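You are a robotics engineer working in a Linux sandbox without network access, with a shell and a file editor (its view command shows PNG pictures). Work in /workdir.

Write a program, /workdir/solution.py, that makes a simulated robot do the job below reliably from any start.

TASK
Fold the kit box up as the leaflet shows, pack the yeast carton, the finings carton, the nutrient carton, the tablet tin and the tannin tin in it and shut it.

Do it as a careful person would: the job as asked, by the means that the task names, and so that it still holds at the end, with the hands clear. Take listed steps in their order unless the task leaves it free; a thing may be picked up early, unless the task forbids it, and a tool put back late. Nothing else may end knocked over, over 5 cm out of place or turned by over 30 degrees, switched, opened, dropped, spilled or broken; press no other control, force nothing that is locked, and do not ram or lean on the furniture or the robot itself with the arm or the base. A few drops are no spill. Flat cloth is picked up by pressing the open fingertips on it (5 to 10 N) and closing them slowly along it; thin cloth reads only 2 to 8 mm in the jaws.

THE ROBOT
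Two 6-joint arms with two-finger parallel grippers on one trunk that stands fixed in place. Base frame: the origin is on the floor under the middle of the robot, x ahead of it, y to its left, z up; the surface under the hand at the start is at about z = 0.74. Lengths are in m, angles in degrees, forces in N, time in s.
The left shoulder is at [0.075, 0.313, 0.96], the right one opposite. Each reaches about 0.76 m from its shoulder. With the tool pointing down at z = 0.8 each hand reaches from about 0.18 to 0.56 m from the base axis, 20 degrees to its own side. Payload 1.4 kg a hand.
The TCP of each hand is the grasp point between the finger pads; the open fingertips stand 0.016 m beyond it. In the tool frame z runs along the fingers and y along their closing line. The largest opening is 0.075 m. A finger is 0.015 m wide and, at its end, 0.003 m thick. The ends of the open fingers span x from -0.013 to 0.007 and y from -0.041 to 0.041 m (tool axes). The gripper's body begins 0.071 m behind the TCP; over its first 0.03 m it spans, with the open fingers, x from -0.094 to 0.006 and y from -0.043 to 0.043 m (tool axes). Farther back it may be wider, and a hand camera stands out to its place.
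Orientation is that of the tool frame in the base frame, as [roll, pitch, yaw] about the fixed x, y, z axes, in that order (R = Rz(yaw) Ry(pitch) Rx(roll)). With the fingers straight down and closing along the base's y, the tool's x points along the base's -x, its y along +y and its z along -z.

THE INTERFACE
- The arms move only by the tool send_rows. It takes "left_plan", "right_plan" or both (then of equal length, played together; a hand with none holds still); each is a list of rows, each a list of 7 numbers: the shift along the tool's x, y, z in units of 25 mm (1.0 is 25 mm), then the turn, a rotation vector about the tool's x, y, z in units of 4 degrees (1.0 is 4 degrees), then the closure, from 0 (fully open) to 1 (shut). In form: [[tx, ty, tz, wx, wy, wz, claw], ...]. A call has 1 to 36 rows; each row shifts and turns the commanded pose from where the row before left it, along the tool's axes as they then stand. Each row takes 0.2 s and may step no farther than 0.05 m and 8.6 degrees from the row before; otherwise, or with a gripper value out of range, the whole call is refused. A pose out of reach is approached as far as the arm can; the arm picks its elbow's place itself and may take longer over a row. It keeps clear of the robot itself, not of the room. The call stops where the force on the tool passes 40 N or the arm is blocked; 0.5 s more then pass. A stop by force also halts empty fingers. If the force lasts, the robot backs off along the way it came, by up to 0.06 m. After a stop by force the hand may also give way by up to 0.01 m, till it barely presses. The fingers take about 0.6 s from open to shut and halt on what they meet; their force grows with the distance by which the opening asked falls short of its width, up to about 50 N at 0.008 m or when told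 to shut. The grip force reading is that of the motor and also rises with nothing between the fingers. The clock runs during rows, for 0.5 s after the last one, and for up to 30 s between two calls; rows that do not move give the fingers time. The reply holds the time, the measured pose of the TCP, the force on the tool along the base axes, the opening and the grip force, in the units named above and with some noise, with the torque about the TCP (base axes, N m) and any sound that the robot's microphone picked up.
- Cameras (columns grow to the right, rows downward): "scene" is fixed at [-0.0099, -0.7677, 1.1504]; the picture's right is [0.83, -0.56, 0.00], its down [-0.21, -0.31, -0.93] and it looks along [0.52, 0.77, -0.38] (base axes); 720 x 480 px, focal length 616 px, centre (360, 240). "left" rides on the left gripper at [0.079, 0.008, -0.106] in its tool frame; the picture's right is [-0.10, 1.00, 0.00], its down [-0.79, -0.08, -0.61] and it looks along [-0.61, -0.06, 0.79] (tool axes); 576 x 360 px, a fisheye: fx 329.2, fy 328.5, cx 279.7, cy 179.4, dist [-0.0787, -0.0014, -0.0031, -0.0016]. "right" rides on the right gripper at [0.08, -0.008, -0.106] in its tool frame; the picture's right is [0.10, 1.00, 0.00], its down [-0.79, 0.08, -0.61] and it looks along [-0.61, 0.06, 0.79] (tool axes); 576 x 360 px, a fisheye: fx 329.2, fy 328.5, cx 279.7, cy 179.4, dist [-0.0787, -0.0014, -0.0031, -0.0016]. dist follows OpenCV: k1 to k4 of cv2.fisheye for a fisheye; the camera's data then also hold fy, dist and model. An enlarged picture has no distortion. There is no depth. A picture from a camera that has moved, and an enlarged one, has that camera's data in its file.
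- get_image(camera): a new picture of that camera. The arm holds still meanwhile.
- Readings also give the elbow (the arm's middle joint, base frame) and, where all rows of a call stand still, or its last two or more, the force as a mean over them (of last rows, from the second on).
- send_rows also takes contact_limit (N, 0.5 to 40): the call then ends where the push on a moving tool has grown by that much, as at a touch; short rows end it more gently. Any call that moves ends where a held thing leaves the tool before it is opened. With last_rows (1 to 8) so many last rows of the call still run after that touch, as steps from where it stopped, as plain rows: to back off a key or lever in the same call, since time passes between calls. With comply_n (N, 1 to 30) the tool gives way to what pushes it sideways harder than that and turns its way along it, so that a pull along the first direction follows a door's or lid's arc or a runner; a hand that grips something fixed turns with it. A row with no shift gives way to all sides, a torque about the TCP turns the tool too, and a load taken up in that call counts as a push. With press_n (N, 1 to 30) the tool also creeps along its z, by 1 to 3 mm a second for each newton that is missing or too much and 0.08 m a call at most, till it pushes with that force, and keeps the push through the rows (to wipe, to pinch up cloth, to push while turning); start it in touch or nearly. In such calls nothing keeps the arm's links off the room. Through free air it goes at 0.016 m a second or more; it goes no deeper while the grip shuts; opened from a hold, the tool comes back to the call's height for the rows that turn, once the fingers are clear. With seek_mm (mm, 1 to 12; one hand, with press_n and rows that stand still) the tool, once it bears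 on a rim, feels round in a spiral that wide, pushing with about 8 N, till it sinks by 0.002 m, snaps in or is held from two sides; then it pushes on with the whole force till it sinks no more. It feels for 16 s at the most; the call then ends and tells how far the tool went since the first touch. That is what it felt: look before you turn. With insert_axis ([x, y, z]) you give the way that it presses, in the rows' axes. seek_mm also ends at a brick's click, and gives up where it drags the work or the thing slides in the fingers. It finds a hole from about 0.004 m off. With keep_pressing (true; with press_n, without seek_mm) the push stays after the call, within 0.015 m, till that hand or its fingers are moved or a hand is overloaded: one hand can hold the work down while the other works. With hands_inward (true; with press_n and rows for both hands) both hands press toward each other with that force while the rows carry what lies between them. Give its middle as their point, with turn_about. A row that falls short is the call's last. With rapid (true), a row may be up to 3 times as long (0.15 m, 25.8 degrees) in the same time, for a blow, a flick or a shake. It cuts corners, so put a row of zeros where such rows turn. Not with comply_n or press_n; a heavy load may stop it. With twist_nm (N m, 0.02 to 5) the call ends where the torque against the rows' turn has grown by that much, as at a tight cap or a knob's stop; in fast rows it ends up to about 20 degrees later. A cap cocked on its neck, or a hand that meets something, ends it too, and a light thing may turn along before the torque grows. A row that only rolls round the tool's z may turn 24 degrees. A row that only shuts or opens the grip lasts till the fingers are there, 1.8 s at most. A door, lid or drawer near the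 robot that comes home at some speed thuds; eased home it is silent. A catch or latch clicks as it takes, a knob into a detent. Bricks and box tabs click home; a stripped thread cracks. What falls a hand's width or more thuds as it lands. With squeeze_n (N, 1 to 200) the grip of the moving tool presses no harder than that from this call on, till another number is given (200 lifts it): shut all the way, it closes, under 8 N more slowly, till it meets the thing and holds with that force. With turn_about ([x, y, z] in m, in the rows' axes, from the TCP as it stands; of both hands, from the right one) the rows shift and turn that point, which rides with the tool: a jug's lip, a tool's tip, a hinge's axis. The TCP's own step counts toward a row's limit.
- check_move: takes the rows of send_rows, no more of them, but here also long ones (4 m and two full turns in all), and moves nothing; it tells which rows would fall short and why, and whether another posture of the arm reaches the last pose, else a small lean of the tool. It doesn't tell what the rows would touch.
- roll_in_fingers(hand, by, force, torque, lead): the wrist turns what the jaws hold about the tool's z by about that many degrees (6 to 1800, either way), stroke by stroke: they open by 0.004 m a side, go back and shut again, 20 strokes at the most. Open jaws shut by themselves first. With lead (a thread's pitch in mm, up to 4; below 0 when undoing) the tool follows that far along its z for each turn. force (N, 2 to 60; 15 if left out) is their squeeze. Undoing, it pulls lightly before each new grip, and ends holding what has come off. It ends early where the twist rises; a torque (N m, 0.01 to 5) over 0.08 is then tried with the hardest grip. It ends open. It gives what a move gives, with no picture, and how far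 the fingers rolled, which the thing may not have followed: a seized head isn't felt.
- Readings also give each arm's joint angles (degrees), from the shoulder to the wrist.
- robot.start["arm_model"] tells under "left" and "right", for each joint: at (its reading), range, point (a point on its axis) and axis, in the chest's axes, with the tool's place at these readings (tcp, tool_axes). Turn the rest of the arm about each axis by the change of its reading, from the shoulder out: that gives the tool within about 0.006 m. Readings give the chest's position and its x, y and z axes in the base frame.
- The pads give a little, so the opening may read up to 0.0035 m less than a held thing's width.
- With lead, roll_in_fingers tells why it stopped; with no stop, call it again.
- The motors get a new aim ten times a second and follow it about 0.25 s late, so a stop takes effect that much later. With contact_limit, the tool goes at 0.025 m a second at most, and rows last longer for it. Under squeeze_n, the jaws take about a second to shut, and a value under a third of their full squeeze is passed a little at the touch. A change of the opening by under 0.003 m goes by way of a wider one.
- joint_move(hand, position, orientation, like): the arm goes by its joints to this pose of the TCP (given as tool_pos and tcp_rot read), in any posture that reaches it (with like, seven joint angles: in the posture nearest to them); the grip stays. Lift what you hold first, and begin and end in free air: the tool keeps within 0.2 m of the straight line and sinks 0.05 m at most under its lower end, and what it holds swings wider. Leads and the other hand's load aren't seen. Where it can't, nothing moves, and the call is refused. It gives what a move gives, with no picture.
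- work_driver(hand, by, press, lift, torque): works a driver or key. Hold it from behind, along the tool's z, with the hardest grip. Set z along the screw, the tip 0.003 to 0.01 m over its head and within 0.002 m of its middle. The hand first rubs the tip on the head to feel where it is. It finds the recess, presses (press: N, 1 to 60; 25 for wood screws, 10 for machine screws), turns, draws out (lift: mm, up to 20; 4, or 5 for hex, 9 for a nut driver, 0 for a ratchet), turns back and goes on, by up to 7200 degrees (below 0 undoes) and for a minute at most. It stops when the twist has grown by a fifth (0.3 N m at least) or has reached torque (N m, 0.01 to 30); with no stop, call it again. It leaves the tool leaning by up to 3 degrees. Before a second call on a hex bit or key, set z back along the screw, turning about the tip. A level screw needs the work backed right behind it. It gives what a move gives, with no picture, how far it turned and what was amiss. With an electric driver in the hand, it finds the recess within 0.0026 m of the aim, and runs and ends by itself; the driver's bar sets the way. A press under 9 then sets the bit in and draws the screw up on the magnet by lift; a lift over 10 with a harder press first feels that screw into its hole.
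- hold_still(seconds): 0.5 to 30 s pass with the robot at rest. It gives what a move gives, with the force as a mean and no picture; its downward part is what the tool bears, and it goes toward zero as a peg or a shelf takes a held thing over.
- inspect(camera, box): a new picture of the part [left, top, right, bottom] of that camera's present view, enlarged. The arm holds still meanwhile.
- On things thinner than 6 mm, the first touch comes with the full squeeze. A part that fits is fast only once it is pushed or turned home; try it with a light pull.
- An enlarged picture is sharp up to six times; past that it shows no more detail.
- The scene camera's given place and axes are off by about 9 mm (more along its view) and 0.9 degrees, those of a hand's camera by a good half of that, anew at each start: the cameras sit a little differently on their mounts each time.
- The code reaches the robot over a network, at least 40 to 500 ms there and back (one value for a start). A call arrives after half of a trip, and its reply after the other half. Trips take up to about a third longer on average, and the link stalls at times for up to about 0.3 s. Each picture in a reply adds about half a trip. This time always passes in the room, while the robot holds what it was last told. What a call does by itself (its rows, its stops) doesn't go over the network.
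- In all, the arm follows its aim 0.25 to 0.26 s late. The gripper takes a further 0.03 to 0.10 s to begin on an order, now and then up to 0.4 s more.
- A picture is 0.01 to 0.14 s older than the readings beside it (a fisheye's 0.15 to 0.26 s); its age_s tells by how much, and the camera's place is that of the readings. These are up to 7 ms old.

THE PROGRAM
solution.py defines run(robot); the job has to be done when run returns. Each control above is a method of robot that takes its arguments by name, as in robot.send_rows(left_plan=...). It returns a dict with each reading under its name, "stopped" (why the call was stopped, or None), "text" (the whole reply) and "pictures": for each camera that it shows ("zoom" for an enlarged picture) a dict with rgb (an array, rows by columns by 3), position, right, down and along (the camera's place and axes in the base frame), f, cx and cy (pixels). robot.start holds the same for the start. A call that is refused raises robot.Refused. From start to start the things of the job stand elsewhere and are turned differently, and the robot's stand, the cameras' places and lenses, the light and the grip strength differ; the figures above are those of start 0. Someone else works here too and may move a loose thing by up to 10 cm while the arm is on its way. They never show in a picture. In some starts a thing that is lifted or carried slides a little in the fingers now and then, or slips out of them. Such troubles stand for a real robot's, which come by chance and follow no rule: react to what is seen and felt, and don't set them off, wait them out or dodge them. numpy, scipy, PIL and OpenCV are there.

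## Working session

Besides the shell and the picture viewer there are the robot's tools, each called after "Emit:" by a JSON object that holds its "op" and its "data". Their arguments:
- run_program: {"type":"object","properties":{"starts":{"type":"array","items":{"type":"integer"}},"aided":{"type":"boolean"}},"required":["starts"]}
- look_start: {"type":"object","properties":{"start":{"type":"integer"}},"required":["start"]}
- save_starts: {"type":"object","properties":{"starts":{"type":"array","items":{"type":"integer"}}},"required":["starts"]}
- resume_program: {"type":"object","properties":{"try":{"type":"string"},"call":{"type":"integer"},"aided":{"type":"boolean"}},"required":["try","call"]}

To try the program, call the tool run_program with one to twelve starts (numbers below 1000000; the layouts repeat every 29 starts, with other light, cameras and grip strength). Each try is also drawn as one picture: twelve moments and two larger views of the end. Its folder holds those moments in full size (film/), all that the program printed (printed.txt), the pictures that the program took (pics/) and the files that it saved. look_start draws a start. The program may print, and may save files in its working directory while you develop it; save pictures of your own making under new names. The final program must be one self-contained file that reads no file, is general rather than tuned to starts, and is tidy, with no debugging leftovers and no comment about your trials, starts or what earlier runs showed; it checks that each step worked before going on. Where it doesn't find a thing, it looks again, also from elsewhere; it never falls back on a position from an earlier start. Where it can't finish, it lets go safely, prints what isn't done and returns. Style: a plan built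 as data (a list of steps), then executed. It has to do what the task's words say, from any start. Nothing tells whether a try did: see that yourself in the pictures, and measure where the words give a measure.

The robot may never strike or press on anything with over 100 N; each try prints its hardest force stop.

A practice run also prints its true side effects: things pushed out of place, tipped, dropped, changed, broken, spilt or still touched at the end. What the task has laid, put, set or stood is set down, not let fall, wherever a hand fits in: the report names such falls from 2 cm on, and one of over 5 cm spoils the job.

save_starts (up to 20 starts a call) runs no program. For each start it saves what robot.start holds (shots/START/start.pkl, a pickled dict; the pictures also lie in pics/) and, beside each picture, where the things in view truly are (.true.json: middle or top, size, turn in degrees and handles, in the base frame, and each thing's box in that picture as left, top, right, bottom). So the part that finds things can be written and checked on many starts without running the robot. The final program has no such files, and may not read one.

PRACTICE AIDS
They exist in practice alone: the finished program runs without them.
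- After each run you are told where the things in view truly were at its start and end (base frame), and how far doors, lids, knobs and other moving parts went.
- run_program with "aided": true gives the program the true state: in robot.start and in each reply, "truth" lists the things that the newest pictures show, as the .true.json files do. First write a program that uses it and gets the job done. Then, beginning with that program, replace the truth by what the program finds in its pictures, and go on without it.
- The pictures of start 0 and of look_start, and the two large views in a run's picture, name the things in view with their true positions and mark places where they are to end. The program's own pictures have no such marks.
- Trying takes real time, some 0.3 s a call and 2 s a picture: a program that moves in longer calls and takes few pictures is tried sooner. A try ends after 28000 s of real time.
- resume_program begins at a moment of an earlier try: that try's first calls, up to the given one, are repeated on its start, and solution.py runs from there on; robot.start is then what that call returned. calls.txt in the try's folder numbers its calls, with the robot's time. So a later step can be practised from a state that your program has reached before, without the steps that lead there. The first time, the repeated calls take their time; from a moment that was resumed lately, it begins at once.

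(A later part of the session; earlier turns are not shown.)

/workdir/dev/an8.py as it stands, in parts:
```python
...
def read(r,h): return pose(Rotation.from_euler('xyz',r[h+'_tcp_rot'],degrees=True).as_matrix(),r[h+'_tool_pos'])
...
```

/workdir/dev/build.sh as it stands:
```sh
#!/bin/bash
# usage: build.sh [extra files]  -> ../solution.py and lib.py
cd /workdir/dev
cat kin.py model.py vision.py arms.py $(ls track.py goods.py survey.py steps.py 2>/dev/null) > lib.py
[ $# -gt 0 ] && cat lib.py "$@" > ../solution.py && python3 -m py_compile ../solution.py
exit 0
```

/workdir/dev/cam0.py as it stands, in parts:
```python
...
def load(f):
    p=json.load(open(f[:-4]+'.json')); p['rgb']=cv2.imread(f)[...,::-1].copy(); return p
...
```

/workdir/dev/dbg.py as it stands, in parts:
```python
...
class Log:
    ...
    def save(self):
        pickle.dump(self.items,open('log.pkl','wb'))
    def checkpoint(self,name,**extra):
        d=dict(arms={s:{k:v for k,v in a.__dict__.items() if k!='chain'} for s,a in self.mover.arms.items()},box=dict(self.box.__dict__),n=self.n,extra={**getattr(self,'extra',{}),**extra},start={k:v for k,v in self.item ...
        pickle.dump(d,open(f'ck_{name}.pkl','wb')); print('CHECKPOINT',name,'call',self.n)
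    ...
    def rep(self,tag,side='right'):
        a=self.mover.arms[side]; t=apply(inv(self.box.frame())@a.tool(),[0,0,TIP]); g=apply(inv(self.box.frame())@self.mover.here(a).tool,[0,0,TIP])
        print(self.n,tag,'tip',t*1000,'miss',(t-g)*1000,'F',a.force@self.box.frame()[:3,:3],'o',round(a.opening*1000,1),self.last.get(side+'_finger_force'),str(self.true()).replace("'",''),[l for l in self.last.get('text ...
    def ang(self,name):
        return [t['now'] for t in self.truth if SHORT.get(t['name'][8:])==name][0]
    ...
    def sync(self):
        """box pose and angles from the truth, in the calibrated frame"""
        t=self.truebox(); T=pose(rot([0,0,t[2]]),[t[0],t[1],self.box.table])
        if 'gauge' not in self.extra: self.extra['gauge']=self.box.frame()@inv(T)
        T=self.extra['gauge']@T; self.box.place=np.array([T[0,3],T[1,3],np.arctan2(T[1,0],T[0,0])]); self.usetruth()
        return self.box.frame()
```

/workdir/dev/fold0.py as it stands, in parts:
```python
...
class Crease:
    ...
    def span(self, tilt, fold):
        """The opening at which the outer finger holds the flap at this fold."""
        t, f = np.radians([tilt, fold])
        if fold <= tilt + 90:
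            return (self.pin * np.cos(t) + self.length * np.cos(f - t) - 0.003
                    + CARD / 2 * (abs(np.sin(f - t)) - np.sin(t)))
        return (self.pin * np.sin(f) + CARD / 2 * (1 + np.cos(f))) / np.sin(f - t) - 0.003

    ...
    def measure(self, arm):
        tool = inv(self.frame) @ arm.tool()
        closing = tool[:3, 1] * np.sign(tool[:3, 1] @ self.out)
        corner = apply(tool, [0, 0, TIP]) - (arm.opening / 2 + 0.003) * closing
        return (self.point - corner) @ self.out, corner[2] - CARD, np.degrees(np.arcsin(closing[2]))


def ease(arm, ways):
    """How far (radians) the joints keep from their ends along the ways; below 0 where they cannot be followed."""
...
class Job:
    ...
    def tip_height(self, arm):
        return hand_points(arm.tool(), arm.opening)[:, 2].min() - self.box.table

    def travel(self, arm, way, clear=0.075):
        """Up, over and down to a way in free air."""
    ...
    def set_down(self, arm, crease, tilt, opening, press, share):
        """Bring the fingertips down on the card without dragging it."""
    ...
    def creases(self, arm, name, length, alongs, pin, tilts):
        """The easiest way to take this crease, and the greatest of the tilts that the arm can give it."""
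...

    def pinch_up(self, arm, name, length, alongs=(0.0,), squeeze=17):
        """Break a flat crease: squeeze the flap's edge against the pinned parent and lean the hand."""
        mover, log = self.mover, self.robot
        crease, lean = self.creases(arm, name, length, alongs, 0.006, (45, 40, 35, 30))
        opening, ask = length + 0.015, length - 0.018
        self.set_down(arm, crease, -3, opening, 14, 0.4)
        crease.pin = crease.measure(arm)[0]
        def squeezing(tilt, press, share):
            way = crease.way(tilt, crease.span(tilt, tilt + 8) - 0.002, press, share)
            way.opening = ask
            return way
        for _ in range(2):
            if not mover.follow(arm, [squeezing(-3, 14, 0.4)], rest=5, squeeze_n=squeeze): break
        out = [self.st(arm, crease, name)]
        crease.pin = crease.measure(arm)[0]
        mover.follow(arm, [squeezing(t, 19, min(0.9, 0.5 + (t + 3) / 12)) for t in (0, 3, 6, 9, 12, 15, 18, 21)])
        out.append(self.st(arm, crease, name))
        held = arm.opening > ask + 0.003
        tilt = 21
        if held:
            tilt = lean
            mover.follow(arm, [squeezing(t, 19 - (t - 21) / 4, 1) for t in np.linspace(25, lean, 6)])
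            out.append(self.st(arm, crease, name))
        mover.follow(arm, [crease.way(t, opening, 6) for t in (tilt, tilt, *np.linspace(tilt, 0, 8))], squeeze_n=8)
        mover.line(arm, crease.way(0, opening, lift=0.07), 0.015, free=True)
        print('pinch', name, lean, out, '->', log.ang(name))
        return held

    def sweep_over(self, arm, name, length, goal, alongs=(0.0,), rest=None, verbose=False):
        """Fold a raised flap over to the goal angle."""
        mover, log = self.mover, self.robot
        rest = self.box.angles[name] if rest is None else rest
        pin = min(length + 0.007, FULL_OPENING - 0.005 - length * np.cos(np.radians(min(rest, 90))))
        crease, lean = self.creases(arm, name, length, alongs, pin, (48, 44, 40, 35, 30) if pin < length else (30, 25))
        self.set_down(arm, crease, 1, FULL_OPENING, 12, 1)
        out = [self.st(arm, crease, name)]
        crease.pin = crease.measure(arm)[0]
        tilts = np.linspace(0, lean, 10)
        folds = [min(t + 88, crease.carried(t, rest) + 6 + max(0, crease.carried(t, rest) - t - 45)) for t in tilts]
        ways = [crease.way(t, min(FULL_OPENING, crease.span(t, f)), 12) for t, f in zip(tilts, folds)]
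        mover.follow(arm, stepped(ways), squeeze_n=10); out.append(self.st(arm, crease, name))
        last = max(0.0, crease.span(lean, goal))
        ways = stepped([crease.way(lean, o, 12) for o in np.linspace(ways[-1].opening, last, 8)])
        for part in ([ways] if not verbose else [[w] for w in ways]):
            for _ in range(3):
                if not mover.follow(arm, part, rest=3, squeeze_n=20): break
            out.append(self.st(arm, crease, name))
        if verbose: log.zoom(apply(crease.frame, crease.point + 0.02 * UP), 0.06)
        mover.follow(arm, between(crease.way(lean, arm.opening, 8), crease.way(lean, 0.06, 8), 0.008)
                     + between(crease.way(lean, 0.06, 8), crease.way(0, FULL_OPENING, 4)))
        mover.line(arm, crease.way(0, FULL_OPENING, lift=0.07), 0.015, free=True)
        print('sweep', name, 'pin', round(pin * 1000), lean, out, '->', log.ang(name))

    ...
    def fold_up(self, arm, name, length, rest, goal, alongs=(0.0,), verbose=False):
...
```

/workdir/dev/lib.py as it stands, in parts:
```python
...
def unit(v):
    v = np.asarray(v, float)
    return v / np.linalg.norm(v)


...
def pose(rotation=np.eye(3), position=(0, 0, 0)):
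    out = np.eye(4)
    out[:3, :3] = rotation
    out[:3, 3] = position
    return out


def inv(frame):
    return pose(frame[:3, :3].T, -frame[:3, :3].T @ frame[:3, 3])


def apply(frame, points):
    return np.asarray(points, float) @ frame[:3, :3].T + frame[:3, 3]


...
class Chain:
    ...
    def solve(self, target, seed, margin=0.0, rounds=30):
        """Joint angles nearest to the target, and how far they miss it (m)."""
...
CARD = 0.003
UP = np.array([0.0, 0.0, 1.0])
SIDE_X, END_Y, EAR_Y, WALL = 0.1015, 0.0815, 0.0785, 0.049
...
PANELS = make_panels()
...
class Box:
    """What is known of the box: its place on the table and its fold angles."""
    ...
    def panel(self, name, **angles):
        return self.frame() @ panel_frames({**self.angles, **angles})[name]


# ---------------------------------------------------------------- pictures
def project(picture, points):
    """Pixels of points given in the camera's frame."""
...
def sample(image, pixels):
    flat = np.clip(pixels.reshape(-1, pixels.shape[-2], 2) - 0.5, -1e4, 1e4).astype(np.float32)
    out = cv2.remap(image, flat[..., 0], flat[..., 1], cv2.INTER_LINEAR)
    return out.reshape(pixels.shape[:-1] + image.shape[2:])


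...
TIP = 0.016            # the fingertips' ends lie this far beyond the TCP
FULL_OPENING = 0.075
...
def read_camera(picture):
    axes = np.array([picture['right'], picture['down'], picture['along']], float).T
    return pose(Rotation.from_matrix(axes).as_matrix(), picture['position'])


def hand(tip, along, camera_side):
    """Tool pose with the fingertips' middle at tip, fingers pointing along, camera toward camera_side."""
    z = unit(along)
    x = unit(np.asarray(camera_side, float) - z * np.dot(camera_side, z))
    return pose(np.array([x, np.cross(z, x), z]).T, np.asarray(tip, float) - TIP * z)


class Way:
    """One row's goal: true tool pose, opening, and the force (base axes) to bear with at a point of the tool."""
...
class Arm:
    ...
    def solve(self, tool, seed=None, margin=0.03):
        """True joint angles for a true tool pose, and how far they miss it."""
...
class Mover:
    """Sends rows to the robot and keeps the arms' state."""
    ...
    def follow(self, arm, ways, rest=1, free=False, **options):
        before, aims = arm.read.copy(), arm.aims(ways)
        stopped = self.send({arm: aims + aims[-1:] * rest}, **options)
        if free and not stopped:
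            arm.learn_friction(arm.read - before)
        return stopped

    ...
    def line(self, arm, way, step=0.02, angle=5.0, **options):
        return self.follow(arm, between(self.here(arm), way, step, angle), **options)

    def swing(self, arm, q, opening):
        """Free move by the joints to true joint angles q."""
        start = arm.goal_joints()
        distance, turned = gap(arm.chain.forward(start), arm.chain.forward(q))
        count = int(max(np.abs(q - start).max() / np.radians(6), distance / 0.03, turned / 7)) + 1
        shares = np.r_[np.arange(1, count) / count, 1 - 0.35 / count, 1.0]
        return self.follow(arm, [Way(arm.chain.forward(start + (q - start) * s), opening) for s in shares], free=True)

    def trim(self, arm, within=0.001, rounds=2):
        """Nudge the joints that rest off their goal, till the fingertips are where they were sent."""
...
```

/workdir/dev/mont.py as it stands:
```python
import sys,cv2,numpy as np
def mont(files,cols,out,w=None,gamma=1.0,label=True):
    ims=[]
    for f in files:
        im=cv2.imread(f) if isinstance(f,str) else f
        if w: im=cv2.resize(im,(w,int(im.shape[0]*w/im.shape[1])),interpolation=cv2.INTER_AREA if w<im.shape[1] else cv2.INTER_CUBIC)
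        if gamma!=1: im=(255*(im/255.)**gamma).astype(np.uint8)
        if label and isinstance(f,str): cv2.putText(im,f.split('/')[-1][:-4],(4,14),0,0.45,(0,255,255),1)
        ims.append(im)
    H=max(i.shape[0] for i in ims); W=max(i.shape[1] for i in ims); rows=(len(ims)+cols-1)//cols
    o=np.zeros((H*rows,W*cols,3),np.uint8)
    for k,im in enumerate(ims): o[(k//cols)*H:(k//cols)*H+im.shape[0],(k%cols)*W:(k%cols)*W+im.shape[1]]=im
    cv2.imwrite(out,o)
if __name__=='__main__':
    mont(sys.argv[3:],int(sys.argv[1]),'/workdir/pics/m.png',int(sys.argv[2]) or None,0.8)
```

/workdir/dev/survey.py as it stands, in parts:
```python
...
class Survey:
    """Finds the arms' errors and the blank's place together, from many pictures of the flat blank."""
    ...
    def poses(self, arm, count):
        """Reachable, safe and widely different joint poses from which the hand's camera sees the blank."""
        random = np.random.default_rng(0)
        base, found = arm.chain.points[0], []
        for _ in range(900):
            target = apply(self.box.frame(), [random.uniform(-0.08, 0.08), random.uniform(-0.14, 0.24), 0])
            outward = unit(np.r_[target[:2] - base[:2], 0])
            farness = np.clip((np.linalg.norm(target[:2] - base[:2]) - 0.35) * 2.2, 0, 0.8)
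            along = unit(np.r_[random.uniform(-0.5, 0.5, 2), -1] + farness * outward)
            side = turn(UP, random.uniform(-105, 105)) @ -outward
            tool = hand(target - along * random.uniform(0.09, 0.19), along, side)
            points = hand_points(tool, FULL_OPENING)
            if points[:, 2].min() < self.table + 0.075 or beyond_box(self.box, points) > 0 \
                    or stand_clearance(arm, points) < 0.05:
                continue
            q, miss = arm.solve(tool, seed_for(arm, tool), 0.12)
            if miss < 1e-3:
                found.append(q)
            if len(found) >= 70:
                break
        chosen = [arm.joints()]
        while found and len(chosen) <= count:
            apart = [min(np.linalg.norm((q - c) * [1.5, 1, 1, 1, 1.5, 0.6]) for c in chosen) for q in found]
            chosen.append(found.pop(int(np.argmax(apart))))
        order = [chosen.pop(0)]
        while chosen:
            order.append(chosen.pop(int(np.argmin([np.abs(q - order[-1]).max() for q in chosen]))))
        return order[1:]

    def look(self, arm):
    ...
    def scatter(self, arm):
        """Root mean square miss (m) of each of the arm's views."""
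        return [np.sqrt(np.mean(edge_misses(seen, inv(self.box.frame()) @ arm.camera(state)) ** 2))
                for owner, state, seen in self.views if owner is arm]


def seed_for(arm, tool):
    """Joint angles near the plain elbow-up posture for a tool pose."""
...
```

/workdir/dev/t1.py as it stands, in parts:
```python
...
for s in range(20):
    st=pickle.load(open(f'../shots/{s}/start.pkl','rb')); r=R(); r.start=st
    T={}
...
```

```bash
cd /workdir/dev; python3 - <<'E'
import re
s=open('survey.py').read()
s=s.replace("""            outward = unit(np.r_[target[:2] - base[:2], 0])
            farness = np.clip((np.linalg.norm(target[:2] - base[:2]) - 0.35) * 2.2, 0, 0.8)
""","""            outward, distance = unit(np.r_[target[:2] - base[:2], 0]), np.linalg.norm(target[:2] - base[:2])
            farness = np.clip((distance - 0.35) * 2.2, 0, 0.8)
""").replace("along * random.uniform(0.09, 0.19)","along * random.uniform(0.09, 0.19 + max(0.0, distance - 0.5))")
open('survey.py','w').write(s)
s=open('fold0.py').read()
old=s[s.index("    def pinch_up"):s.index("    def sweep_over")]
new='''    def press_to(self, arm, make, press, reading):
        """Press harder till the force reads so much; returns the force to ask for."""
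        for _ in range(3):
            short = reading - arm.force[2]
            if abs(short) < 2.5:
                break
            press = float(np.clip(press + 0.9 * short, 8, 38))
            self.mover.follow(arm, [make(press)], rest=2)
        return press

    def pinch_up(self, arm, name, length, alongs=(0.0,), squeeze=15, reading=28):
        """Break a flat crease: squeeze the flap's edge against the pinned parent and lean the hand."""
        mover, log = self.mover, self.robot
        crease, lean = self.creases(arm, name, length, alongs, 0.010, (52, 45, 40, 35, 30))
        opening, ask = length + 0.016, length - 0.012
        self.set_down(arm, crease, -3, opening, 14, 0.6)
        out = [self.st(arm, crease, name)]
        press = self.press_to(arm, lambda force: crease.way(-3, opening, force, 0.75), 14, reading)
        out += [f'press {press:.0f}', self.st(arm, crease, name)]
        crease.pin = crease.measure(arm)[0]
        def squeezing(tilt, press, share):
            way = crease.way(tilt, crease.span(tilt, tilt + 2 + 0.15 * tilt) - 0.002, press, share)
            way.opening = ask
            return way
        for _ in range(2):
            if not mover.follow(arm, [squeezing(-3, press, 0.75)], rest=6, squeeze_n=squeeze): break
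        out.append(self.st(arm, crease, name))
        crease.pin = crease.measure(arm)[0]
        for part in ((0, 3, 6), (9, 12), (15, 18, 21)):
            mover.follow(arm, [squeezing(t, press, min(1, 0.85 + t / 20)) for t in part])
            out.append(self.st(arm, crease, name))
        held = arm.opening > ask + 0.003
        tilt = 21
        if held:
            tilt = lean
            mover.follow(arm, [squeezing(t, press * f, 1) for t, f in zip(np.linspace(25, lean, 7), np.linspace(.9, .55, 7))])
            out.append(self.st(arm, crease, name))
        mover.follow(arm, [crease.way(t, opening, 6) for t in (tilt, tilt, *np.linspace(tilt, 0, 8))], squeeze_n=8)
        mover.line(arm, crease.way(0, opening, lift=0.07), 0.015, free=True)
        print('pinch', name, lean, out, '->', log.ang(name))
        return held

'''
s=s.replace(old,new)
s=s.replace("last = max(0.0, crease.span(lean, goal))","last = max(0.0, crease.span(lean, goal))")
s+='''
    def park(self, arm):
        """Draw the arm up and aside."""
        here = self.mover.here(arm)
        self.mover.line(arm, Way(pose(position=max(0.0, 0.12 - self.tip_height(arm)) * UP) @ here.tool, here.opening), free=True)
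        sign = 1 if arm.side == 'left' else -1
        tool = hand([0.27, sign * 0.46, self.box.table + 0.2], -UP, [-1, 0, 0])
        self.mover.swing(arm, arm.solve(tool, seed_for(arm, tool))[0], arm.asked)

    def hold_down(self, arm, point, away, force=14):
        """Press the shut fingertips on a point of the flat card (box frame), the hand leaning away."""
        frame, options = self.box.frame(), []
        for lean in (35, 45):
            for side in (1, -1):
                pointing = frame[:3, :3] @ (-np.sin(np.radians(lean)) * np.array([*away, 0.0]) - np.cos(np.radians(lean)) * UP)
                options.append(hand(apply(frame, [*point, CARD + 0.002]), pointing, side * np.cross(pointing, UP)))
        tool = max(options, key=lambda t: min(0.15, ease(arm, [Way(t, 0.0), Way(pose(position=0.07 * UP) @ t, 0.0)])))
        at = lambda lift, press=0.0: Way(pose(position=lift * UP) @ tool, 0.0, [0, 0, -press])
        self.travel(arm, at(0.012))
        self.mover.follow(arm, [at(0.006), at(0.002), at(0, 3), at(0, 3), at(0, force / 2), at(0, force)], rest=2)
        print('hold', arm.side, arm.force, apply(inv(frame) @ arm.tool(), [0, 0, TIP]) * 1000)

    def let_up(self, arm):
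        here = self.mover.here(arm)
        self.mover.follow(arm, [Way(pose(position=lift * UP) @ here.tool, here.opening) for lift in (0.002, 0.01, 0.03, 0.05)])

    def turn_ear(self, arm, name, goal=140):
        """Grip a standing ear from above and roll it in about its crease."""
        mover, box, log = self.mover, self.box, self.robot
        side = PANELS[name][0]
        outward, onward = np.array([*PANELS[side][2], 0.0]), np.array([*PANELS[name][2], 0.0])
        stand = min(box.angles[side] + 3, 85)
        def grip(camera, fold, opening, lift=0.0):
            tip = outward * (SIDE_X + 0.022 + lift) + onward * (EAR_Y + (0.038 if camera > 0 else 0.03)) + CARD / 2 * UP
            return Way(box.panel(name, **{side: stand, name: fold}) @ hand(tip, -outward, camera * onward), opening)
        start = box.angles[name]
        camera = max((1, -1), key=lambda c: ease(arm, [grip(c, f, 0.03) for f in np.linspace(start, goal, 4)]))
        self.travel(arm, grip(camera, start, 0.032, 0.04))
        mover.line(arm, grip(camera, start, 0.032), 0.01, free=True)
        mover.trim(arm)
        mover.follow(arm, [grip(camera, start, 0.0)], rest=6, squeeze_n=20)
        st = lambda: f"a{log.ang(name):.0f} side{log.ang(side):.0f} g{log.last['right_finger_force']:.0f} o{arm.opening*1000:.1f} F{arm.force}"
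        out = [st()]
        for part in np.array_split(np.arange(start + 6, goal + 1, 6.0), 3):
            mover.follow(arm, [grip(camera, f, 0.0) for f in part]); out.append(st())
        mover.follow(arm, [grip(camera, goal, 0.0)], rest=8); out.append(st())
        mover.follow(arm, [grip(camera, f, 0.0) for f in np.linspace(goal, 84, 9)] + [grip(camera, 84, 0.025)] * 3)
        mover.line(arm, grip(camera, 84, 0.025, 0.055), 0.015, free=True)
        print('ear', name, camera, out, '->', log.ang(name), log.ang(side))
'''
open('fold0.py','w').write(s)
E
cat > exp13.py <<'E'
def run(robot):
    robot=Log(robot); mv=Mover(robot); robot.mover=mv
    b=[t for t in robot.truth if t['name']=='kit box'][0]
    box=Box(*b['centre'][:2],np.radians(b['yaw']),0.74); robot.box=box; job=Job(robot,mv,box)
    sv=Survey(mv,box)
    for arm,other,n in ((job.right,job.left,14),(job.left,job.right,12)):
        job.park(other)
        for q in sv.poses(arm,n):
            mv.swing(arm,q,FULL_OPENING); sv.look(arm)
        print('err',np.degrees(arm.errors[:18]),arm.errors[18:21]*1000,np.degrees(arm.errors[21:]),'scatter',np.array(sv.scatter(arm))*1000)
    print('box',box.place[:2]*1000,np.degrees(box.place[2]),box.table,b['centre'],b['yaw'])
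    job.park(job.left); robot.sync()
    robot.checkpoint('cal')
    arm=job.right
    job.fold_up(arm,'side-',.0485,74,142); robot.rep('far')
    job.fold_up(arm,'side+',.0485,74,142); robot.rep('near')
    robot.checkpoint('sides')
    robot.save()
E
./build.sh dbg.py fold0.py exp13.py
```

```text
(no output)
```

Emit:
{"op": "run_program", "data": {"starts": [5,4], "aided": true}}

```text
start 5: the program ran to its end; ended at 483 s after 275 calls; force stops 10, the hardest at 51 N; side effects: none; picture: runs/021_start5/film.png
truly, at the start (base frame, m): kit box middle [0.402, -0.283, 0.741], turned 177.0 degrees; yeast carton middle [0.449, 0.094, 0.754], turned -105.0 degrees; kit box inside top [0.402, -0.285, 0.743], turned 177.0 degrees; finings carton middle [0.369, 0.073, 0.755], turned -105.0 degrees; nutrient carton middle [0.311, 0.132, 0.755], turned -105.0 degrees; tablet tin middle [0.425, 0.004, 0.755], turned -105.0 degrees; tannin tin middle [0.286, 0.042, 0.755], turned -105.0 degrees; kit box right front ear middle [0.283, -0.168, 0.741], turned to -0.0 degrees (shut 90.0, open 0.0); kit box front wall middle [0.408, -0.177, 0.741], turned to -0.0 degrees (shut 90.0, open 0.0); kit box wall top middle [0.41, -0.149, 0.741], turned to -0.0 degrees (shut 90.0, open 0.0); kit box right side middle [0.276, -0.275, 0.741], turned to 0.0 degrees (shut 90.0, open 0.0); kit box inner wall middle [0.412, -0.122, 0.741], turned to -0.0 degrees (shut 90.0, open 0.0); kit box right back ear middle [0.27, -0.381, 0.741], turned to 0.0 degrees (shut 90.0, open 0.0); kit box back wall middle [0.396, -0.389, 0.741], turned to -0.0 degrees (shut 90.0, open 0.0); kit box left front ear middle [0.534, -0.183, 0.741], turned to -0.0 degrees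 (shut 90.0, open 0.0); kit box left side middle [0.528, -0.29, 0.741], turned to 0.0 degrees (shut 90.0, open 0.0)
truly, at the end (base frame, m): kit box middle [0.36, -0.277, 0.741], turned 177.0 degrees; yeast carton middle [0.449, 0.094, 0.754], turned -105.0 degrees; kit box inside top [0.36, -0.278, 0.743], turned 177.0 degrees; finings carton middle [0.369, 0.073, 0.755], turned -105.0 degrees; nutrient carton middle [0.311, 0.132, 0.755], turned -105.0 degrees; tablet tin middle [0.425, 0.004, 0.755], turned -105.0 degrees; tannin tin middle [0.286, 0.042, 0.755], turned -105.0 degrees; kit box right side middle [0.234, -0.27, 0.742], turned to 0.1 degrees (shut 90.0, open 0.0); kit box right back ear middle [0.229, -0.375, 0.742], turned to 1.3 degrees (shut 90.0, open 0.0); kit box right front ear middle [0.24, -0.162, 0.742], turned to 1.1 degrees (shut 90.0, open 0.0); kit box front wall middle [0.366, -0.17, 0.742], turned to 0.2 degrees (shut 90.0, open 0.0); kit box back wall middle [0.354, -0.383, 0.742], turned to 0.0 degrees (shut 90.0, open 0.0); kit box wall top middle [0.368, -0.143, 0.742], turned to 0.0 degrees (shut 90.0, open 0.0); kit box inner wall middle [0.369, -0.115, 0.742], turned to 0.0 degrees (shut 90.0, open 0.0); kit box right lid wing middle [0.233, -0.48, 0.742], turned to 0.1 degrees (shut 90.0, open 0.0); kit box lid middle [0.349, -0.484, 0.742], turned to -0.0 degrees (shut 90.0, open 0.0)
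truly, parts that move: kit box right front ear turns from 90 (shut) to 0 (open) degrees: -0 at the start, -0 to 1.3 on the way, 1.1 at the end; kit box front wall turns from 90 (shut) to 0 (open) degrees: -0 at the start, -0 to 0.3 on the way, 0.2 at the end; kit box wall top turns from 90 (shut) to 0 (open) degrees: -0 at the start, -0 to -0 on the way, 0 at the end; kit box right side turns from 90 (shut) to 0 (open) degrees: 0 at the start, 0 to 2.2 on the way, 0.1 at the end; kit box inner wall turns from 90 (shut) to 0 (open) degrees: -0 at the start, -0 to -0 on the way, 0 at the end; kit box right back ear turns from 90 (shut) to 0 (open) degrees: 0 at the start, 0 to 1.6 on the way, 1.3 at the end; kit box back wall turns from 90 (shut) to 0 (open) degrees: -0 at the start, -0 to 0.3 on the way, 0 at the end; kit box left front ear turns from 90 (shut) to 0 (open) degrees: -0 at the start, -0 to -0 on the way, -0 at the end
m after the stop); the commanded pose is now the measured one | clock: 378.7
  STOP call 204 stopped in row 4 (right hand): the force on the tool passed its limit at 43 N (the readings are from after the stop); the commanded pose is now the measured one | clock: 380.2
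  STOP call 205 stopped in row 10 (right hand): the arm was blocked (hand on something outside); the commanded pose is now the measured one | clock: 383.0
pinch side+ 52 ['a0 g0 o65 pin8/1 t-3 F6', 'press 38', 'a0 g0 o65 pin8/1 t-3 F4', 'a1 g14 o42 pin-4/0 t-2 F10', 'a2 g14 o41 pin-5/1 t-2 F8', 'a0 g0 o37 pin-6/0 t10 F5', 'a-0 g0 o35 pin-7/0 t15 F4'] -> 0.0
  STOP call 227 stopped in row 3 (right hand): the force on the tool passed its limit at 40 N (the readings are from after the stop); the commanded pose is now the measured one | clock: 411.9
  STOP call 228 stopped in row 4 (right hand): the force on the tool passed its limit at 41 N (the readings are from after the stop); the commanded pose is now the measured one | clock: 413.5
  STOP call 229 stopped in row 11 (right hand): the arm was blocked (hand on something outside); the commanded pose is now the measured one | clock: 416.4
pinch side+ 52 ['a0 g0 o64 pin10/1 t-3 F9', 'press 38', 'a0 g0 o64 pin10/1 t-3 F3', 'a1 g14 o47 pin2/1 t-2 F2', 'a2 g15 o41 pin-5/1 t-1 F6', 'a0 g0 o36 pin-8/0 t3 F2', 'a0 g0 o36 pin-9/1 t16 F4'] -> 0.0
  STOP call 252 stopped in row 11 (right hand): the arm was blocked (hand on something outside); the commanded pose is now the measured one | clock: 449.0
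pinch side+ 52 ['a0 g0 o65 pin7/1 t-2 F9', 'press 38', 'a0 g0 o65 pin7/1 t-2 F2', 'a2 g16 o41 pin-5/0 t-2 F6', 'a2 g11 o39 pin-8/1 t-2 F6', 'a0 g0 o36 pin-10/-2 t13 F37', 'a0 g0 o36 pin-8/-3 t21 F36'] -> 0.0
  STOP call 272 stopped in row 5 (right hand): the force on the tool passed its limit at 41 N (the readings are from after the stop); the commanded pose is now the measured one | clock: 475.6
  STOP call 273 stopped in row 5 (right hand): the force on the tool passed its limit at 42 N (the readings are from after the stop); the commanded pose is now the measured one | clock: 477.4
pinch side+ 52 ['a0 g0 o64 pin11/1 t-3 F7', 'press 38', 'a0 g0 o64 pin11/1 t-3 F2', 'a0 g9 o50 pin3/0 t-3 F7', 'a1 g13 o45 pin-0/0 t-2 F7', 'a0 g0 o48 pin-1/0 t11 F5', 'a0 g0 o38 pin-2/0 t19 F6'] -> 0.1
275 near tip [133.5   0.6  70.3] miss [ 2.   0.8 -2.8] F [-0.   0.7 -1.4] o 64.3 0.0 {box: (360, -277, 741, 177.0, 0), back ear+: 1.3, front ear+: 1.1} 
CHECKPOINT sides call 275

start 4: the program ran to its end; ended at 469 s after 222 calls; force stops 6, the hardest at 43 N; side effects: none; picture: runs/021_start4/film.png
truly, at the start (base frame, m): kit box middle [0.454, -0.101, 0.741], turned -179.0 degrees; yeast carton middle [0.423, 0.4, 0.754], turned -19.0 degrees; kit box inside top [0.454, -0.103, 0.743], turned -179.0 degrees; finings carton middle [0.44, 0.318, 0.755], turned -19.0 degrees; nutrient carton middle [0.377, 0.263, 0.755], turned -19.0 degrees; tablet tin middle [0.512, 0.37, 0.755], turned -19.0 degrees; tannin tin middle [0.466, 0.233, 0.755], turned -19.0 degrees; kit box right front ear middle [0.326, 0.004, 0.741], turned to -0.0 degrees (shut 90.0, open 0.0); kit box right side middle [0.328, -0.103, 0.741], turned to 0.0 degrees (shut 90.0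, open 0.0); kit box front wall middle [0.452, 0.005, 0.741], turned to -0.0 degrees (shut 90.0, open 0.0); kit box wall top middle [0.452, 0.033, 0.741], turned to -0.0 degrees (shut 90.0, open 0.0); kit box right back ear middle [0.33, -0.209, 0.741], turned to 0.0 degrees (shut 90.0, open 0.0); kit box inner wall middle [0.451, 0.061, 0.741], turned to -0.0 degrees (shut 90.0, open 0.0); kit box back wall middle [0.456, -0.207, 0.741], turned to -0.0 degrees (shut 90.0, open 0.0); kit box right lid wing middle [0.342, -0.313, 0.741], turned to 0.0 degrees (shut 90.0, open 0.0); kit box left front ear middle [0.578, 0.009, 0.741], turned to -0.0 degrees (shut 90.0, open 0.0)
truly, at the end (base frame, m): kit box middle [0.551, -0.077, 0.742], turned -170.0 degrees; yeast carton middle [0.423, 0.4, 0.754], turned -19.0 degrees; kit box inside top [0.552, -0.078, 0.743], turned -170.0 degrees; finings carton middle [0.44, 0.318, 0.755], turned -19.0 degrees; tablet tin middle [0.512, 0.37, 0.755], turned -19.0 degrees; tannin tin middle [0.466, 0.233, 0.755], turned -19.0 degrees; kit box right side middle [0.43, -0.099, 0.752], turned to 25.3 degrees (shut 90.0, open 0.0); kit box right front ear middle [0.41, 0.007, 0.752], turned to 0.2 degrees (shut 90.0, open 0.0); kit box right back ear middle [0.449, -0.203, 0.752], turned to 0.3 degrees (shut 90.0, open 0.0); kit box front wall middle [0.532, 0.028, 0.742], turned to 0.4 degrees (shut 90.0, open 0.0); kit box back wall middle [0.571, -0.181, 0.742], turned to 0.0 degrees (shut 90.0, open 0.0); kit box wall top middle [0.527, 0.055, 0.742], turned to -0.1 degrees (shut 90.0, open 0.0); kit box inner wall middle [0.522, 0.082, 0.742], turned to -0.0 degrees (shut 90.0, open 0.0); kit box right lid wing middle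 [0.475, -0.304, 0.742], turned to 0.2 degrees (shut 90.0, open 0.0); kit box lid middle [0.589, -0.28, 0.742], turned to -0.0 degrees (shut 90.0, open 0.0); kit box left side middle [0.673, -0.054, 0.753], turned to 27.1 degrees (shut 90.0, open 0.0)
truly, parts that move: kit box right front ear turns from 90 (shut) to 0 (open) degrees: -0 at the start, -0 to 0.3 on the way, 0.2 at the end; kit box right side turns from 90 (shut) to 0 (open) degrees: 0 at the start, 0 to 63.8 on the way, 25.3 at the end; kit box front wall turns from 90 (shut) to 0 (open) degrees: -0 at the start, -0 to 0.6 on the way, 0.4 at the end; kit box wall top turns from 90 (shut) to 0 (open) degrees: -0 at the start, -0.1 to -0 on the way, -0.1 at the end; kit box right back ear turns from 90 (shut) to 0 (open) degrees: 0 at the start, 0 to 0.4 on the way, 0.3 at the end; kit box inner wall turns from 90 (shut) to 0 (open) degrees: -0 at the start, -0.1 to -0 on the way, -0 at the end; kit box back wall turns from 90 (shut) to 0 (open) degrees: -0 at the start, -0 to 0.2 on the way, 0 at the end; kit box right lid wing turns from 90 (shut) to 0 (open) degrees: 0 at the start, 0 to 0.2 on the way, 0.2 at the end
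stopped in row 4 (right hand): the arm was blocked; the commanded pose is now the measured one | clock: 307.1
  STOP call 151 stopped in row 11 (right hand): the arm was blocked (hand on something outside); the commanded pose is now the measured one | clock: 310.8
pinch side- 52 ['a6 g0 o64 pin14/-5 t-4 F18', 'press 25', 'a6 g0 o64 pin16/-10 t-4 F27', 'a8 g15 o62 pin16/-9 t-3 F22', 'a20 g9 o61 pin20/-9 t6 F22', 'a28 g9 o60 pin21/-9 t12 F21', 'a30 g10 o45 pin-0/-2 t23 F5', 'a58 g10 o43 pin-1/0 t51 F5'] -> 21.2
153 far tip [-142.3   -8.2   63.1] miss [ 1.9 -0.1 -9.7] F [ 1.3 -0.4 -0.6] o 64.4 0.0 {box: (430, -98, 742, -176.0, 0), side-: 21.2, back ear-: 1.0, front ear-: 0.8, front: 0.4} 
  STOP call 162 stopped in row 4 (right hand): the force on the tool passed its limit at 40 N (the readings are from after the stop); the commanded pose is now the measured one | clock: 336.5
pinch side+ 40 ['a0 g0 o64 pin6/1 t-2 F17', 'press 24', 'a0 g0 o64 pin3/-2 t-1 F29', 'a0 g13 o47 pin-0/-2 t-2 F29', 'a8 g10 o47 pin3/-1 t6 F26', 'a14 g9 o47 pin3/-1 t11 F27', 'a23 g14 o47 pin4/-2 t20 F28', 'a42 g17 o45 pin4/-1 t39 F16'] -> 15.2
  STOP call 178 stopped in row 5 (right hand): the force on the tool passed its limit at 40 N (the readings are from after the stop); the commanded pose is now the measured one | clock: 368.1
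  STOP call 180 stopped in row 2 (right hand): the force on the tool passed its limit at 43 N (the readings are from after the stop); the commanded pose is now the measured one | clock: 372.6
sweep side+ pin 23 40 ['a15 g0 o75 pin25/0 t0 F14', 'a60 g0 o52 pin15/-1 t41 F12', 'a25 g0 o12 pin4/-2 t39 F18'] -> 24.2
sweep side+ pin 26 35 ['a24 g0 o75 pin25/-1 t1 F15', 'a64 g0 o49 pin14/-1 t36 F10', 'a52 g18 o40 pin2/0 t32 F22'] -> 28.0
sweep side+ pin 27 30 ['a28 g0 o72 pin24/-1 t1 F15', 'a61 g0 o48 pin13/-1 t31 F10', 'a52 g17 o38 pin3/1 t26 F20'] -> 28.7
sweep side+ pin 27 30 ['a29 g0 o75 pin25/-2 t1 F15', 'a63 g0 o46 pin13/-2 t31 F11', 'a56 g16 o37 pin2/1 t29 F20'] -> 30.4
  STOP call 219 stopped in row 11 (right hand): the force on the tool passed its limit at 40 N (the readings are from after the stop); the commanded pose is now the measured one | clock: 460.0
sweep side+ pin 28 30 ['a30 g0 o75 pin27/-2 t2 F14', 'a51 g1 o45 pin7/0 t26 F2', 'a37 g17 o38 pin3/-1 t11 F18'] -> 25.3
222 near tip [230.4  23.2  73.1] miss [1.9 2.  0.2] F [-0.2 -0.1 -0.8] o 72.5 0.1 {box: (551, -77, 742, -170.0, 0), side+: 25.3, back ear+: 0.3, front: 0.4} 
CHECKPOINT sides call 222
```

```bash
cd /workdir; for s in 5 4; do cut -c1-330 runs/021_start$s/printed.txt | sed 's/(the readings are from after the stop); the commanded pose is now the measured one//; s/; the commanded pose is now the measured one//' | head -n 24; echo; done
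```

```text
err [-0.  -0.8  0.7 -3.8 -0.5  4.2  0.   0.1 -0.   0.3  0.4  0.  -0.3 -0.1 -0.  -0.  -0.1 -0.1] [  2.2  -0.8 -10.5] [-0.1  0.1  0. ] scatter [0.6 0.7 0.5 0.8 0.9 0.8 1.3 0.7 0.9 0.7 0.4 0.7 0.4 0.8]
err [-1.3  1.   0.3  1.5  0.3 -3.  -0.  -0.1  0.1  1.   0.5 -0.  -0.3 -0.1 -0.3  0.1 -0.1 -0.1] [-14.4   5.9  11.5] [ 0.5 -0.  -1.2] scatter [ 1.6  1.4  1.3  1.  10.3  4. ]
box [ 413.5 -279. ] 176.65762105705068 0.738598529511337 [0.402, -0.283, 0.741] 177.0
CHECKPOINT cal call 63
pinch side- 52 ['a0 g0 o65 pin11/-2 t-3 F18', 'press 23', 'a0 g0 o65 pin11/-3 t-3 F27', 'a0 g12 o56 pin12/-3 t-3 F22', 'a10 g10 o56 pin15/-4 t5 F21', 'a17 g14 o55 pin16/-4 t11 F21', 'a3 g0 o37 pin18/-5 t19 F20'] -> 2.8
pinch side- 52 ['a3 g0 o64 pin12/-1 t-4 F18', 'press 23', 'a3 g0 o64 pin13/-2 t-4 F27', 'a3 g15 o56 pin11/-3 t-2 F20', 'a14 g12 o55 pin12/-3 t6 F19', 'a20 g10 o55 pin15/-4 t12 F18', 'a9 g0 o37 pin6/-4 t20 F16'] -> 8.9
pinch side- 52 ['a9 g0 o64 pin15/-0 t-4 F16', 'press 24', 'a9 g0 o63 pin16/-4 t-4 F28', 'a10 g14 o55 pin11/-3 t-2 F21', 'a19 g12 o55 pin13/-3 t6 F20', 'a26 g9 o54 pin16/-4 t11 F20', 'a32 g5 o46 pin10/-4 t20 F18', 'a62 g11 o44 pin5/-4 t51 F20'] -> 24.0
sweep side- pin 26 48 ['a24 g0 o75 pin27/-1 t1 F15', 'a63 g14 o44 pin5/-4 t48 F24', 'a66 g17 o44 pin6/-4 t50 F22'] -> 28.3
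  STOP call 119 stopped in row 10 (right hand): the force on the tool passed its limit at 40 N  | clock: 239.0
  STOP call 120 stopped in row 13 (right hand): the arm was blocked (hand on something outside) | clock: 243.5
sweep side- pin 27 48 ['a28 g0 o75 pin29/-1 t1 F15', 'a61 g5 o42 pin2/0 t39 F2', 'a80 g16 o30 pin7/5 t51 F23'] -> 42.5
sweep side- pin 34 48 ['a4 g0 o75 pin31/-1 t2 F17', 'a18 g0 o24 pin37/-4 t47 F17', 'a18 g0 o16 pin35/-4 t47 F17'] -> 19.0
134 far tip [-115.9    2.5   68.9] miss [ 3.5 -2.9 -4.1] F [ 0.9 -0.  -0.5] o 75.1 0.1 {box: (352, -280, 741, 176.0, 0), side-: 19.0, wing-: 0.3} 
  STOP call 155 stopped in row 4 (right hand): the force on the tool passed its limit at 51 N  | clock: 311.9
  STOP call 156 stopped in row 3 (right hand): the force on the tool passed its limit at 50 N  | clock: 313.3
  STOP call 157 stopped in row 5 (right hand): the arm was blocked (hand on something outside) | clock: 315.2
pinch side+ 52 ['a0 g0 o65 pin5/64 t-1 F0', 'press 38', 'a0 g0 o65 pin5/64 t-1 F-0', 'a0 g0 o37 pin-21/46 t2 F-0', 'a0 g0 o37 pin-21/46 t2 F1', 'a-0 g0 o37 pin-31/0 t10 F0', 'a-0 g0 o38 pin-32/1 t16 F0'] -> -0.0
  STOP call 181 stopped in row 3 (right hand): the force on the tool passed its limit at 40 N  | clock: 348.1
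  STOP call 182 stopped in row 10 (right hand): the arm was blocked (hand on something outside) | clock: 350.8
pinch side+ 52 ['a-0 g0 o65 pin8/1 t-3 F8', 'press 38', 'a-0 g0 o65 pin8/1 t-3 F2', 'a2 g14 o40 pin-7/1 t-2 F9', 'a2 g13 o40 pin-7/1 t-1 F8', 'a0 g0 o36 pin-12/-2 t13 F37', 'a0 g0 o36 pin-8/0 t17 F5'] -> 0.0
  STOP call 203 stopped in row 5 (right hand): the force on the tool passed its limit at 43 N  | clock: 378.7
  STOP call 204 stopped in row 4 (right hand): the force on the tool passed its limit at 43 N  | clock: 380.2
  STOP call 205 stopped in row 10 (right hand): the arm was blocked (hand on something outside) | clock: 383.0
pinch side+ 52 ['a0 g0 o65 pin8/1 t-3 F6', 'press 38', 'a0 g0 o65 pin8/1 t-3 F4', 'a1 g14 o42 pin-4/0 t-2 F10', 'a2 g14 o41 pin-5/1 t-2 F8', 'a0 g0 o37 pin-6/0 t10 F5', 'a-0 g0 o35 pin-7/0 t15 F4'] -> 0.0

err [-0.  -1.2  1.5  2.3 -1.  -0.4  0.   0.1  0.1  0.3  0.1 -0.  -0.2 -0.1 -0.  -0.1 -0.1  0. ] [ 0.8 -0.7 -0.3] [-0.2 -0.1  0.1] scatter [0.8 0.6 0.8 1.2 0.9 1.1 0.6 1.6 0.7 1.1 0.8 1.2 0.9 0.6]
err [-0.3 -0.3  0.5  3.9 -0.7 -2.2 -0.   0.   0.   0.1  0.6  0.  -0.2 -0.1 -0.1  0.  -0.   0. ] [-0.2 -1.   7.5] [-0.1 -0.2  0.3] scatter [0.8 1.  0.7 0.7 0.7 0.9 0.6 0.7 0.9 0.5 0.7]
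box [435.8 -98.4] -179.18111602708822 0.7416377639519378 [0.454, -0.101, 0.741] -179.0
CHECKPOINT cal call 62
  STOP call 69 stopped in row 5 (right hand): the arm was blocked (hand on something outside) | clock: 148.4
  STOP call 70 stopped in row 4 (right hand): the force on the tool passed its limit at 40 N  | clock: 149.9
  STOP call 71 stopped in row 5 (right hand): the arm was blocked (hand on something outside) | clock: 151.7
  STOP call 72 stopped in row 3 (right hand): the force on the tool passed its limit at 40 N  | clock: 153.2
  STOP call 73 stopped in row 6 (right hand): the arm was blocked (hand on something outside) | clock: 155.8
  STOP call 74 stopped in row 6 (right hand): the arm was blocked (hand on something outside) | clock: 158.4
pinch side- 52 ['a-0 g0 o65 pin14/-4 t-2 F12', 'press 29', 'a-0 g0 o65 pin10/-3 t-1 F28', 'a-0 g0 o42 pin-1/-3 t-1 F5', 'a-0 g0 o39 pin-3/-2 t-1 F0', 'a0 g0 o38 pin42/-28 t2 F2', 'a0 g0 o37 pin9/-3 t20 F5'] -> 0.1
  STOP call 85 stopped in row 3 (right hand): the arm was blocked (hand on something outside) | clock: 179.6
  STOP call 89 stopped in row 4 (right hand): the arm was blocked (hand on something outside) | clock: 187.7
pinch side- 52 ['a-0 g0 o65 pin26/-0 t-4 F15', 'press 29', 'a-0 g0 o65 pin29/2 t-4 F27', 'a0 g8 o39 pin16/-11 t-2 F24', 'a0 g0 o37 pin21/-11 t4 F25', 'a0 g0 o37 pin22/-12 t10 F24', 'a0 g0 o37 pin17/-3 t21 F6'] -> 0.1
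  STOP call 100 stopped in row 3 (right hand): the arm was blocked (hand on something outside) | clock: 209.3
  STOP call 101 stopped in row 6 (right hand): the arm was blocked (hand on something outside) | clock: 211.2
  STOP call 102 stopped in row 9 (right hand): the arm was blocked (hand on something outside) | clock: 214.2
  STOP call 105 stopped in row 4 (right hand): the arm was blocked (hand on something outside) | clock: 220.2
pinch side- 52 ['a-0 g0 o64 pin26/-1 t-4 F14', 'press 30', 'a-0 g0 o64 pin33/1 t-3 F28', 'a-0 g0 o37 pin6/-2 t-1 F27', 'a0 g0 o37 pin18/-16 t2 F27', 'a0 g0 o37 pin16/-13 t8 F28', 'a0 g0 o37 pin10/-3 t19 F6'] -> 0.1
  STOP call 120 stopped in row 4 (right hand): the arm was blocked (hand on something outside) | clock: 248.8
pinch side- 52 ['a-0 g0 o64 pin13/-3 t-4 F20', 'press 25', 'a-0 g0 o64 pin16/-7 t-4 F28', 'a-0 g8 o39 pin3/-9 t-2 F23', 'a0 g0 o37 pin7/-11 t5 F23', 'a0 g0 o36 pin9/-11 t10 F23', 'a0 g0 o37 pin4/-3 t21 F7'] -> 0.1
pinch side- 52 ['a0 g0 o64 pin10/-6 t-3 F19', 'press 26', 'a0 g0 o64 pin13/-9 t-4 F27', 'a1 g16 o62 pin16/-10 t-3 F23', 'a13 g12 o61 pin19/-10 t6 F23', 'a21 g10 o60 pin20/-10 t11 F22', 'a8 g0 o39 pin18/-11 t19 F21'] -> 7.7
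  STOP call 150 stopped in row 4 (right hand): the arm was blocked | clock: 307.1
  STOP call 151 stopped in row 11 (right hand): the arm was blocked (hand on something outside) | clock: 310.8
```

```bash
cd /workdir/dev; cat > t2.py <<'E'
import pickle,json,sys
exec(open('lib.py').read())
from mont import mont
ims=[]
for s in range(20):
    st=pickle.load(open(f'../shots/{s}/start.pkl','rb'))
    p=st['pictures']['scene']; step=.003
    X,Y=np.meshgrid(np.arange(.95,0,-step),np.arange(.55,-.85,-step),indexing='ij')
    P=np.dstack([X,Y,np.full(X.shape,.74)])
    im=sample(p['rgb'],project(p,apply(inv(read_camera(p)),P)))[...,::-1].copy()
    im=np.clip(im*(130/np.percentile(im[im>0],70)),0,255).astype(np.uint8)
    for x in (.2,.4,.6): cv2.line(im,(0,int((.95-x)/step)),(im.shape[1],int((.95-x)/step)),(255,255,0),1)
    for y in (0,-.3,-.6): cv2.line(im,(int((.55-y)/step),0),(int((.55-y)/step),im.shape[0]),(255,255,0),1)
    cv2.putText(im,str(s),(5,20),0,.7,(0,255,255),2); ims.append(im)
mont(ims,4,'/workdir/pics/m.png',None,1.0,False)
E
python3 t2.py
```

```text
(no output)
```

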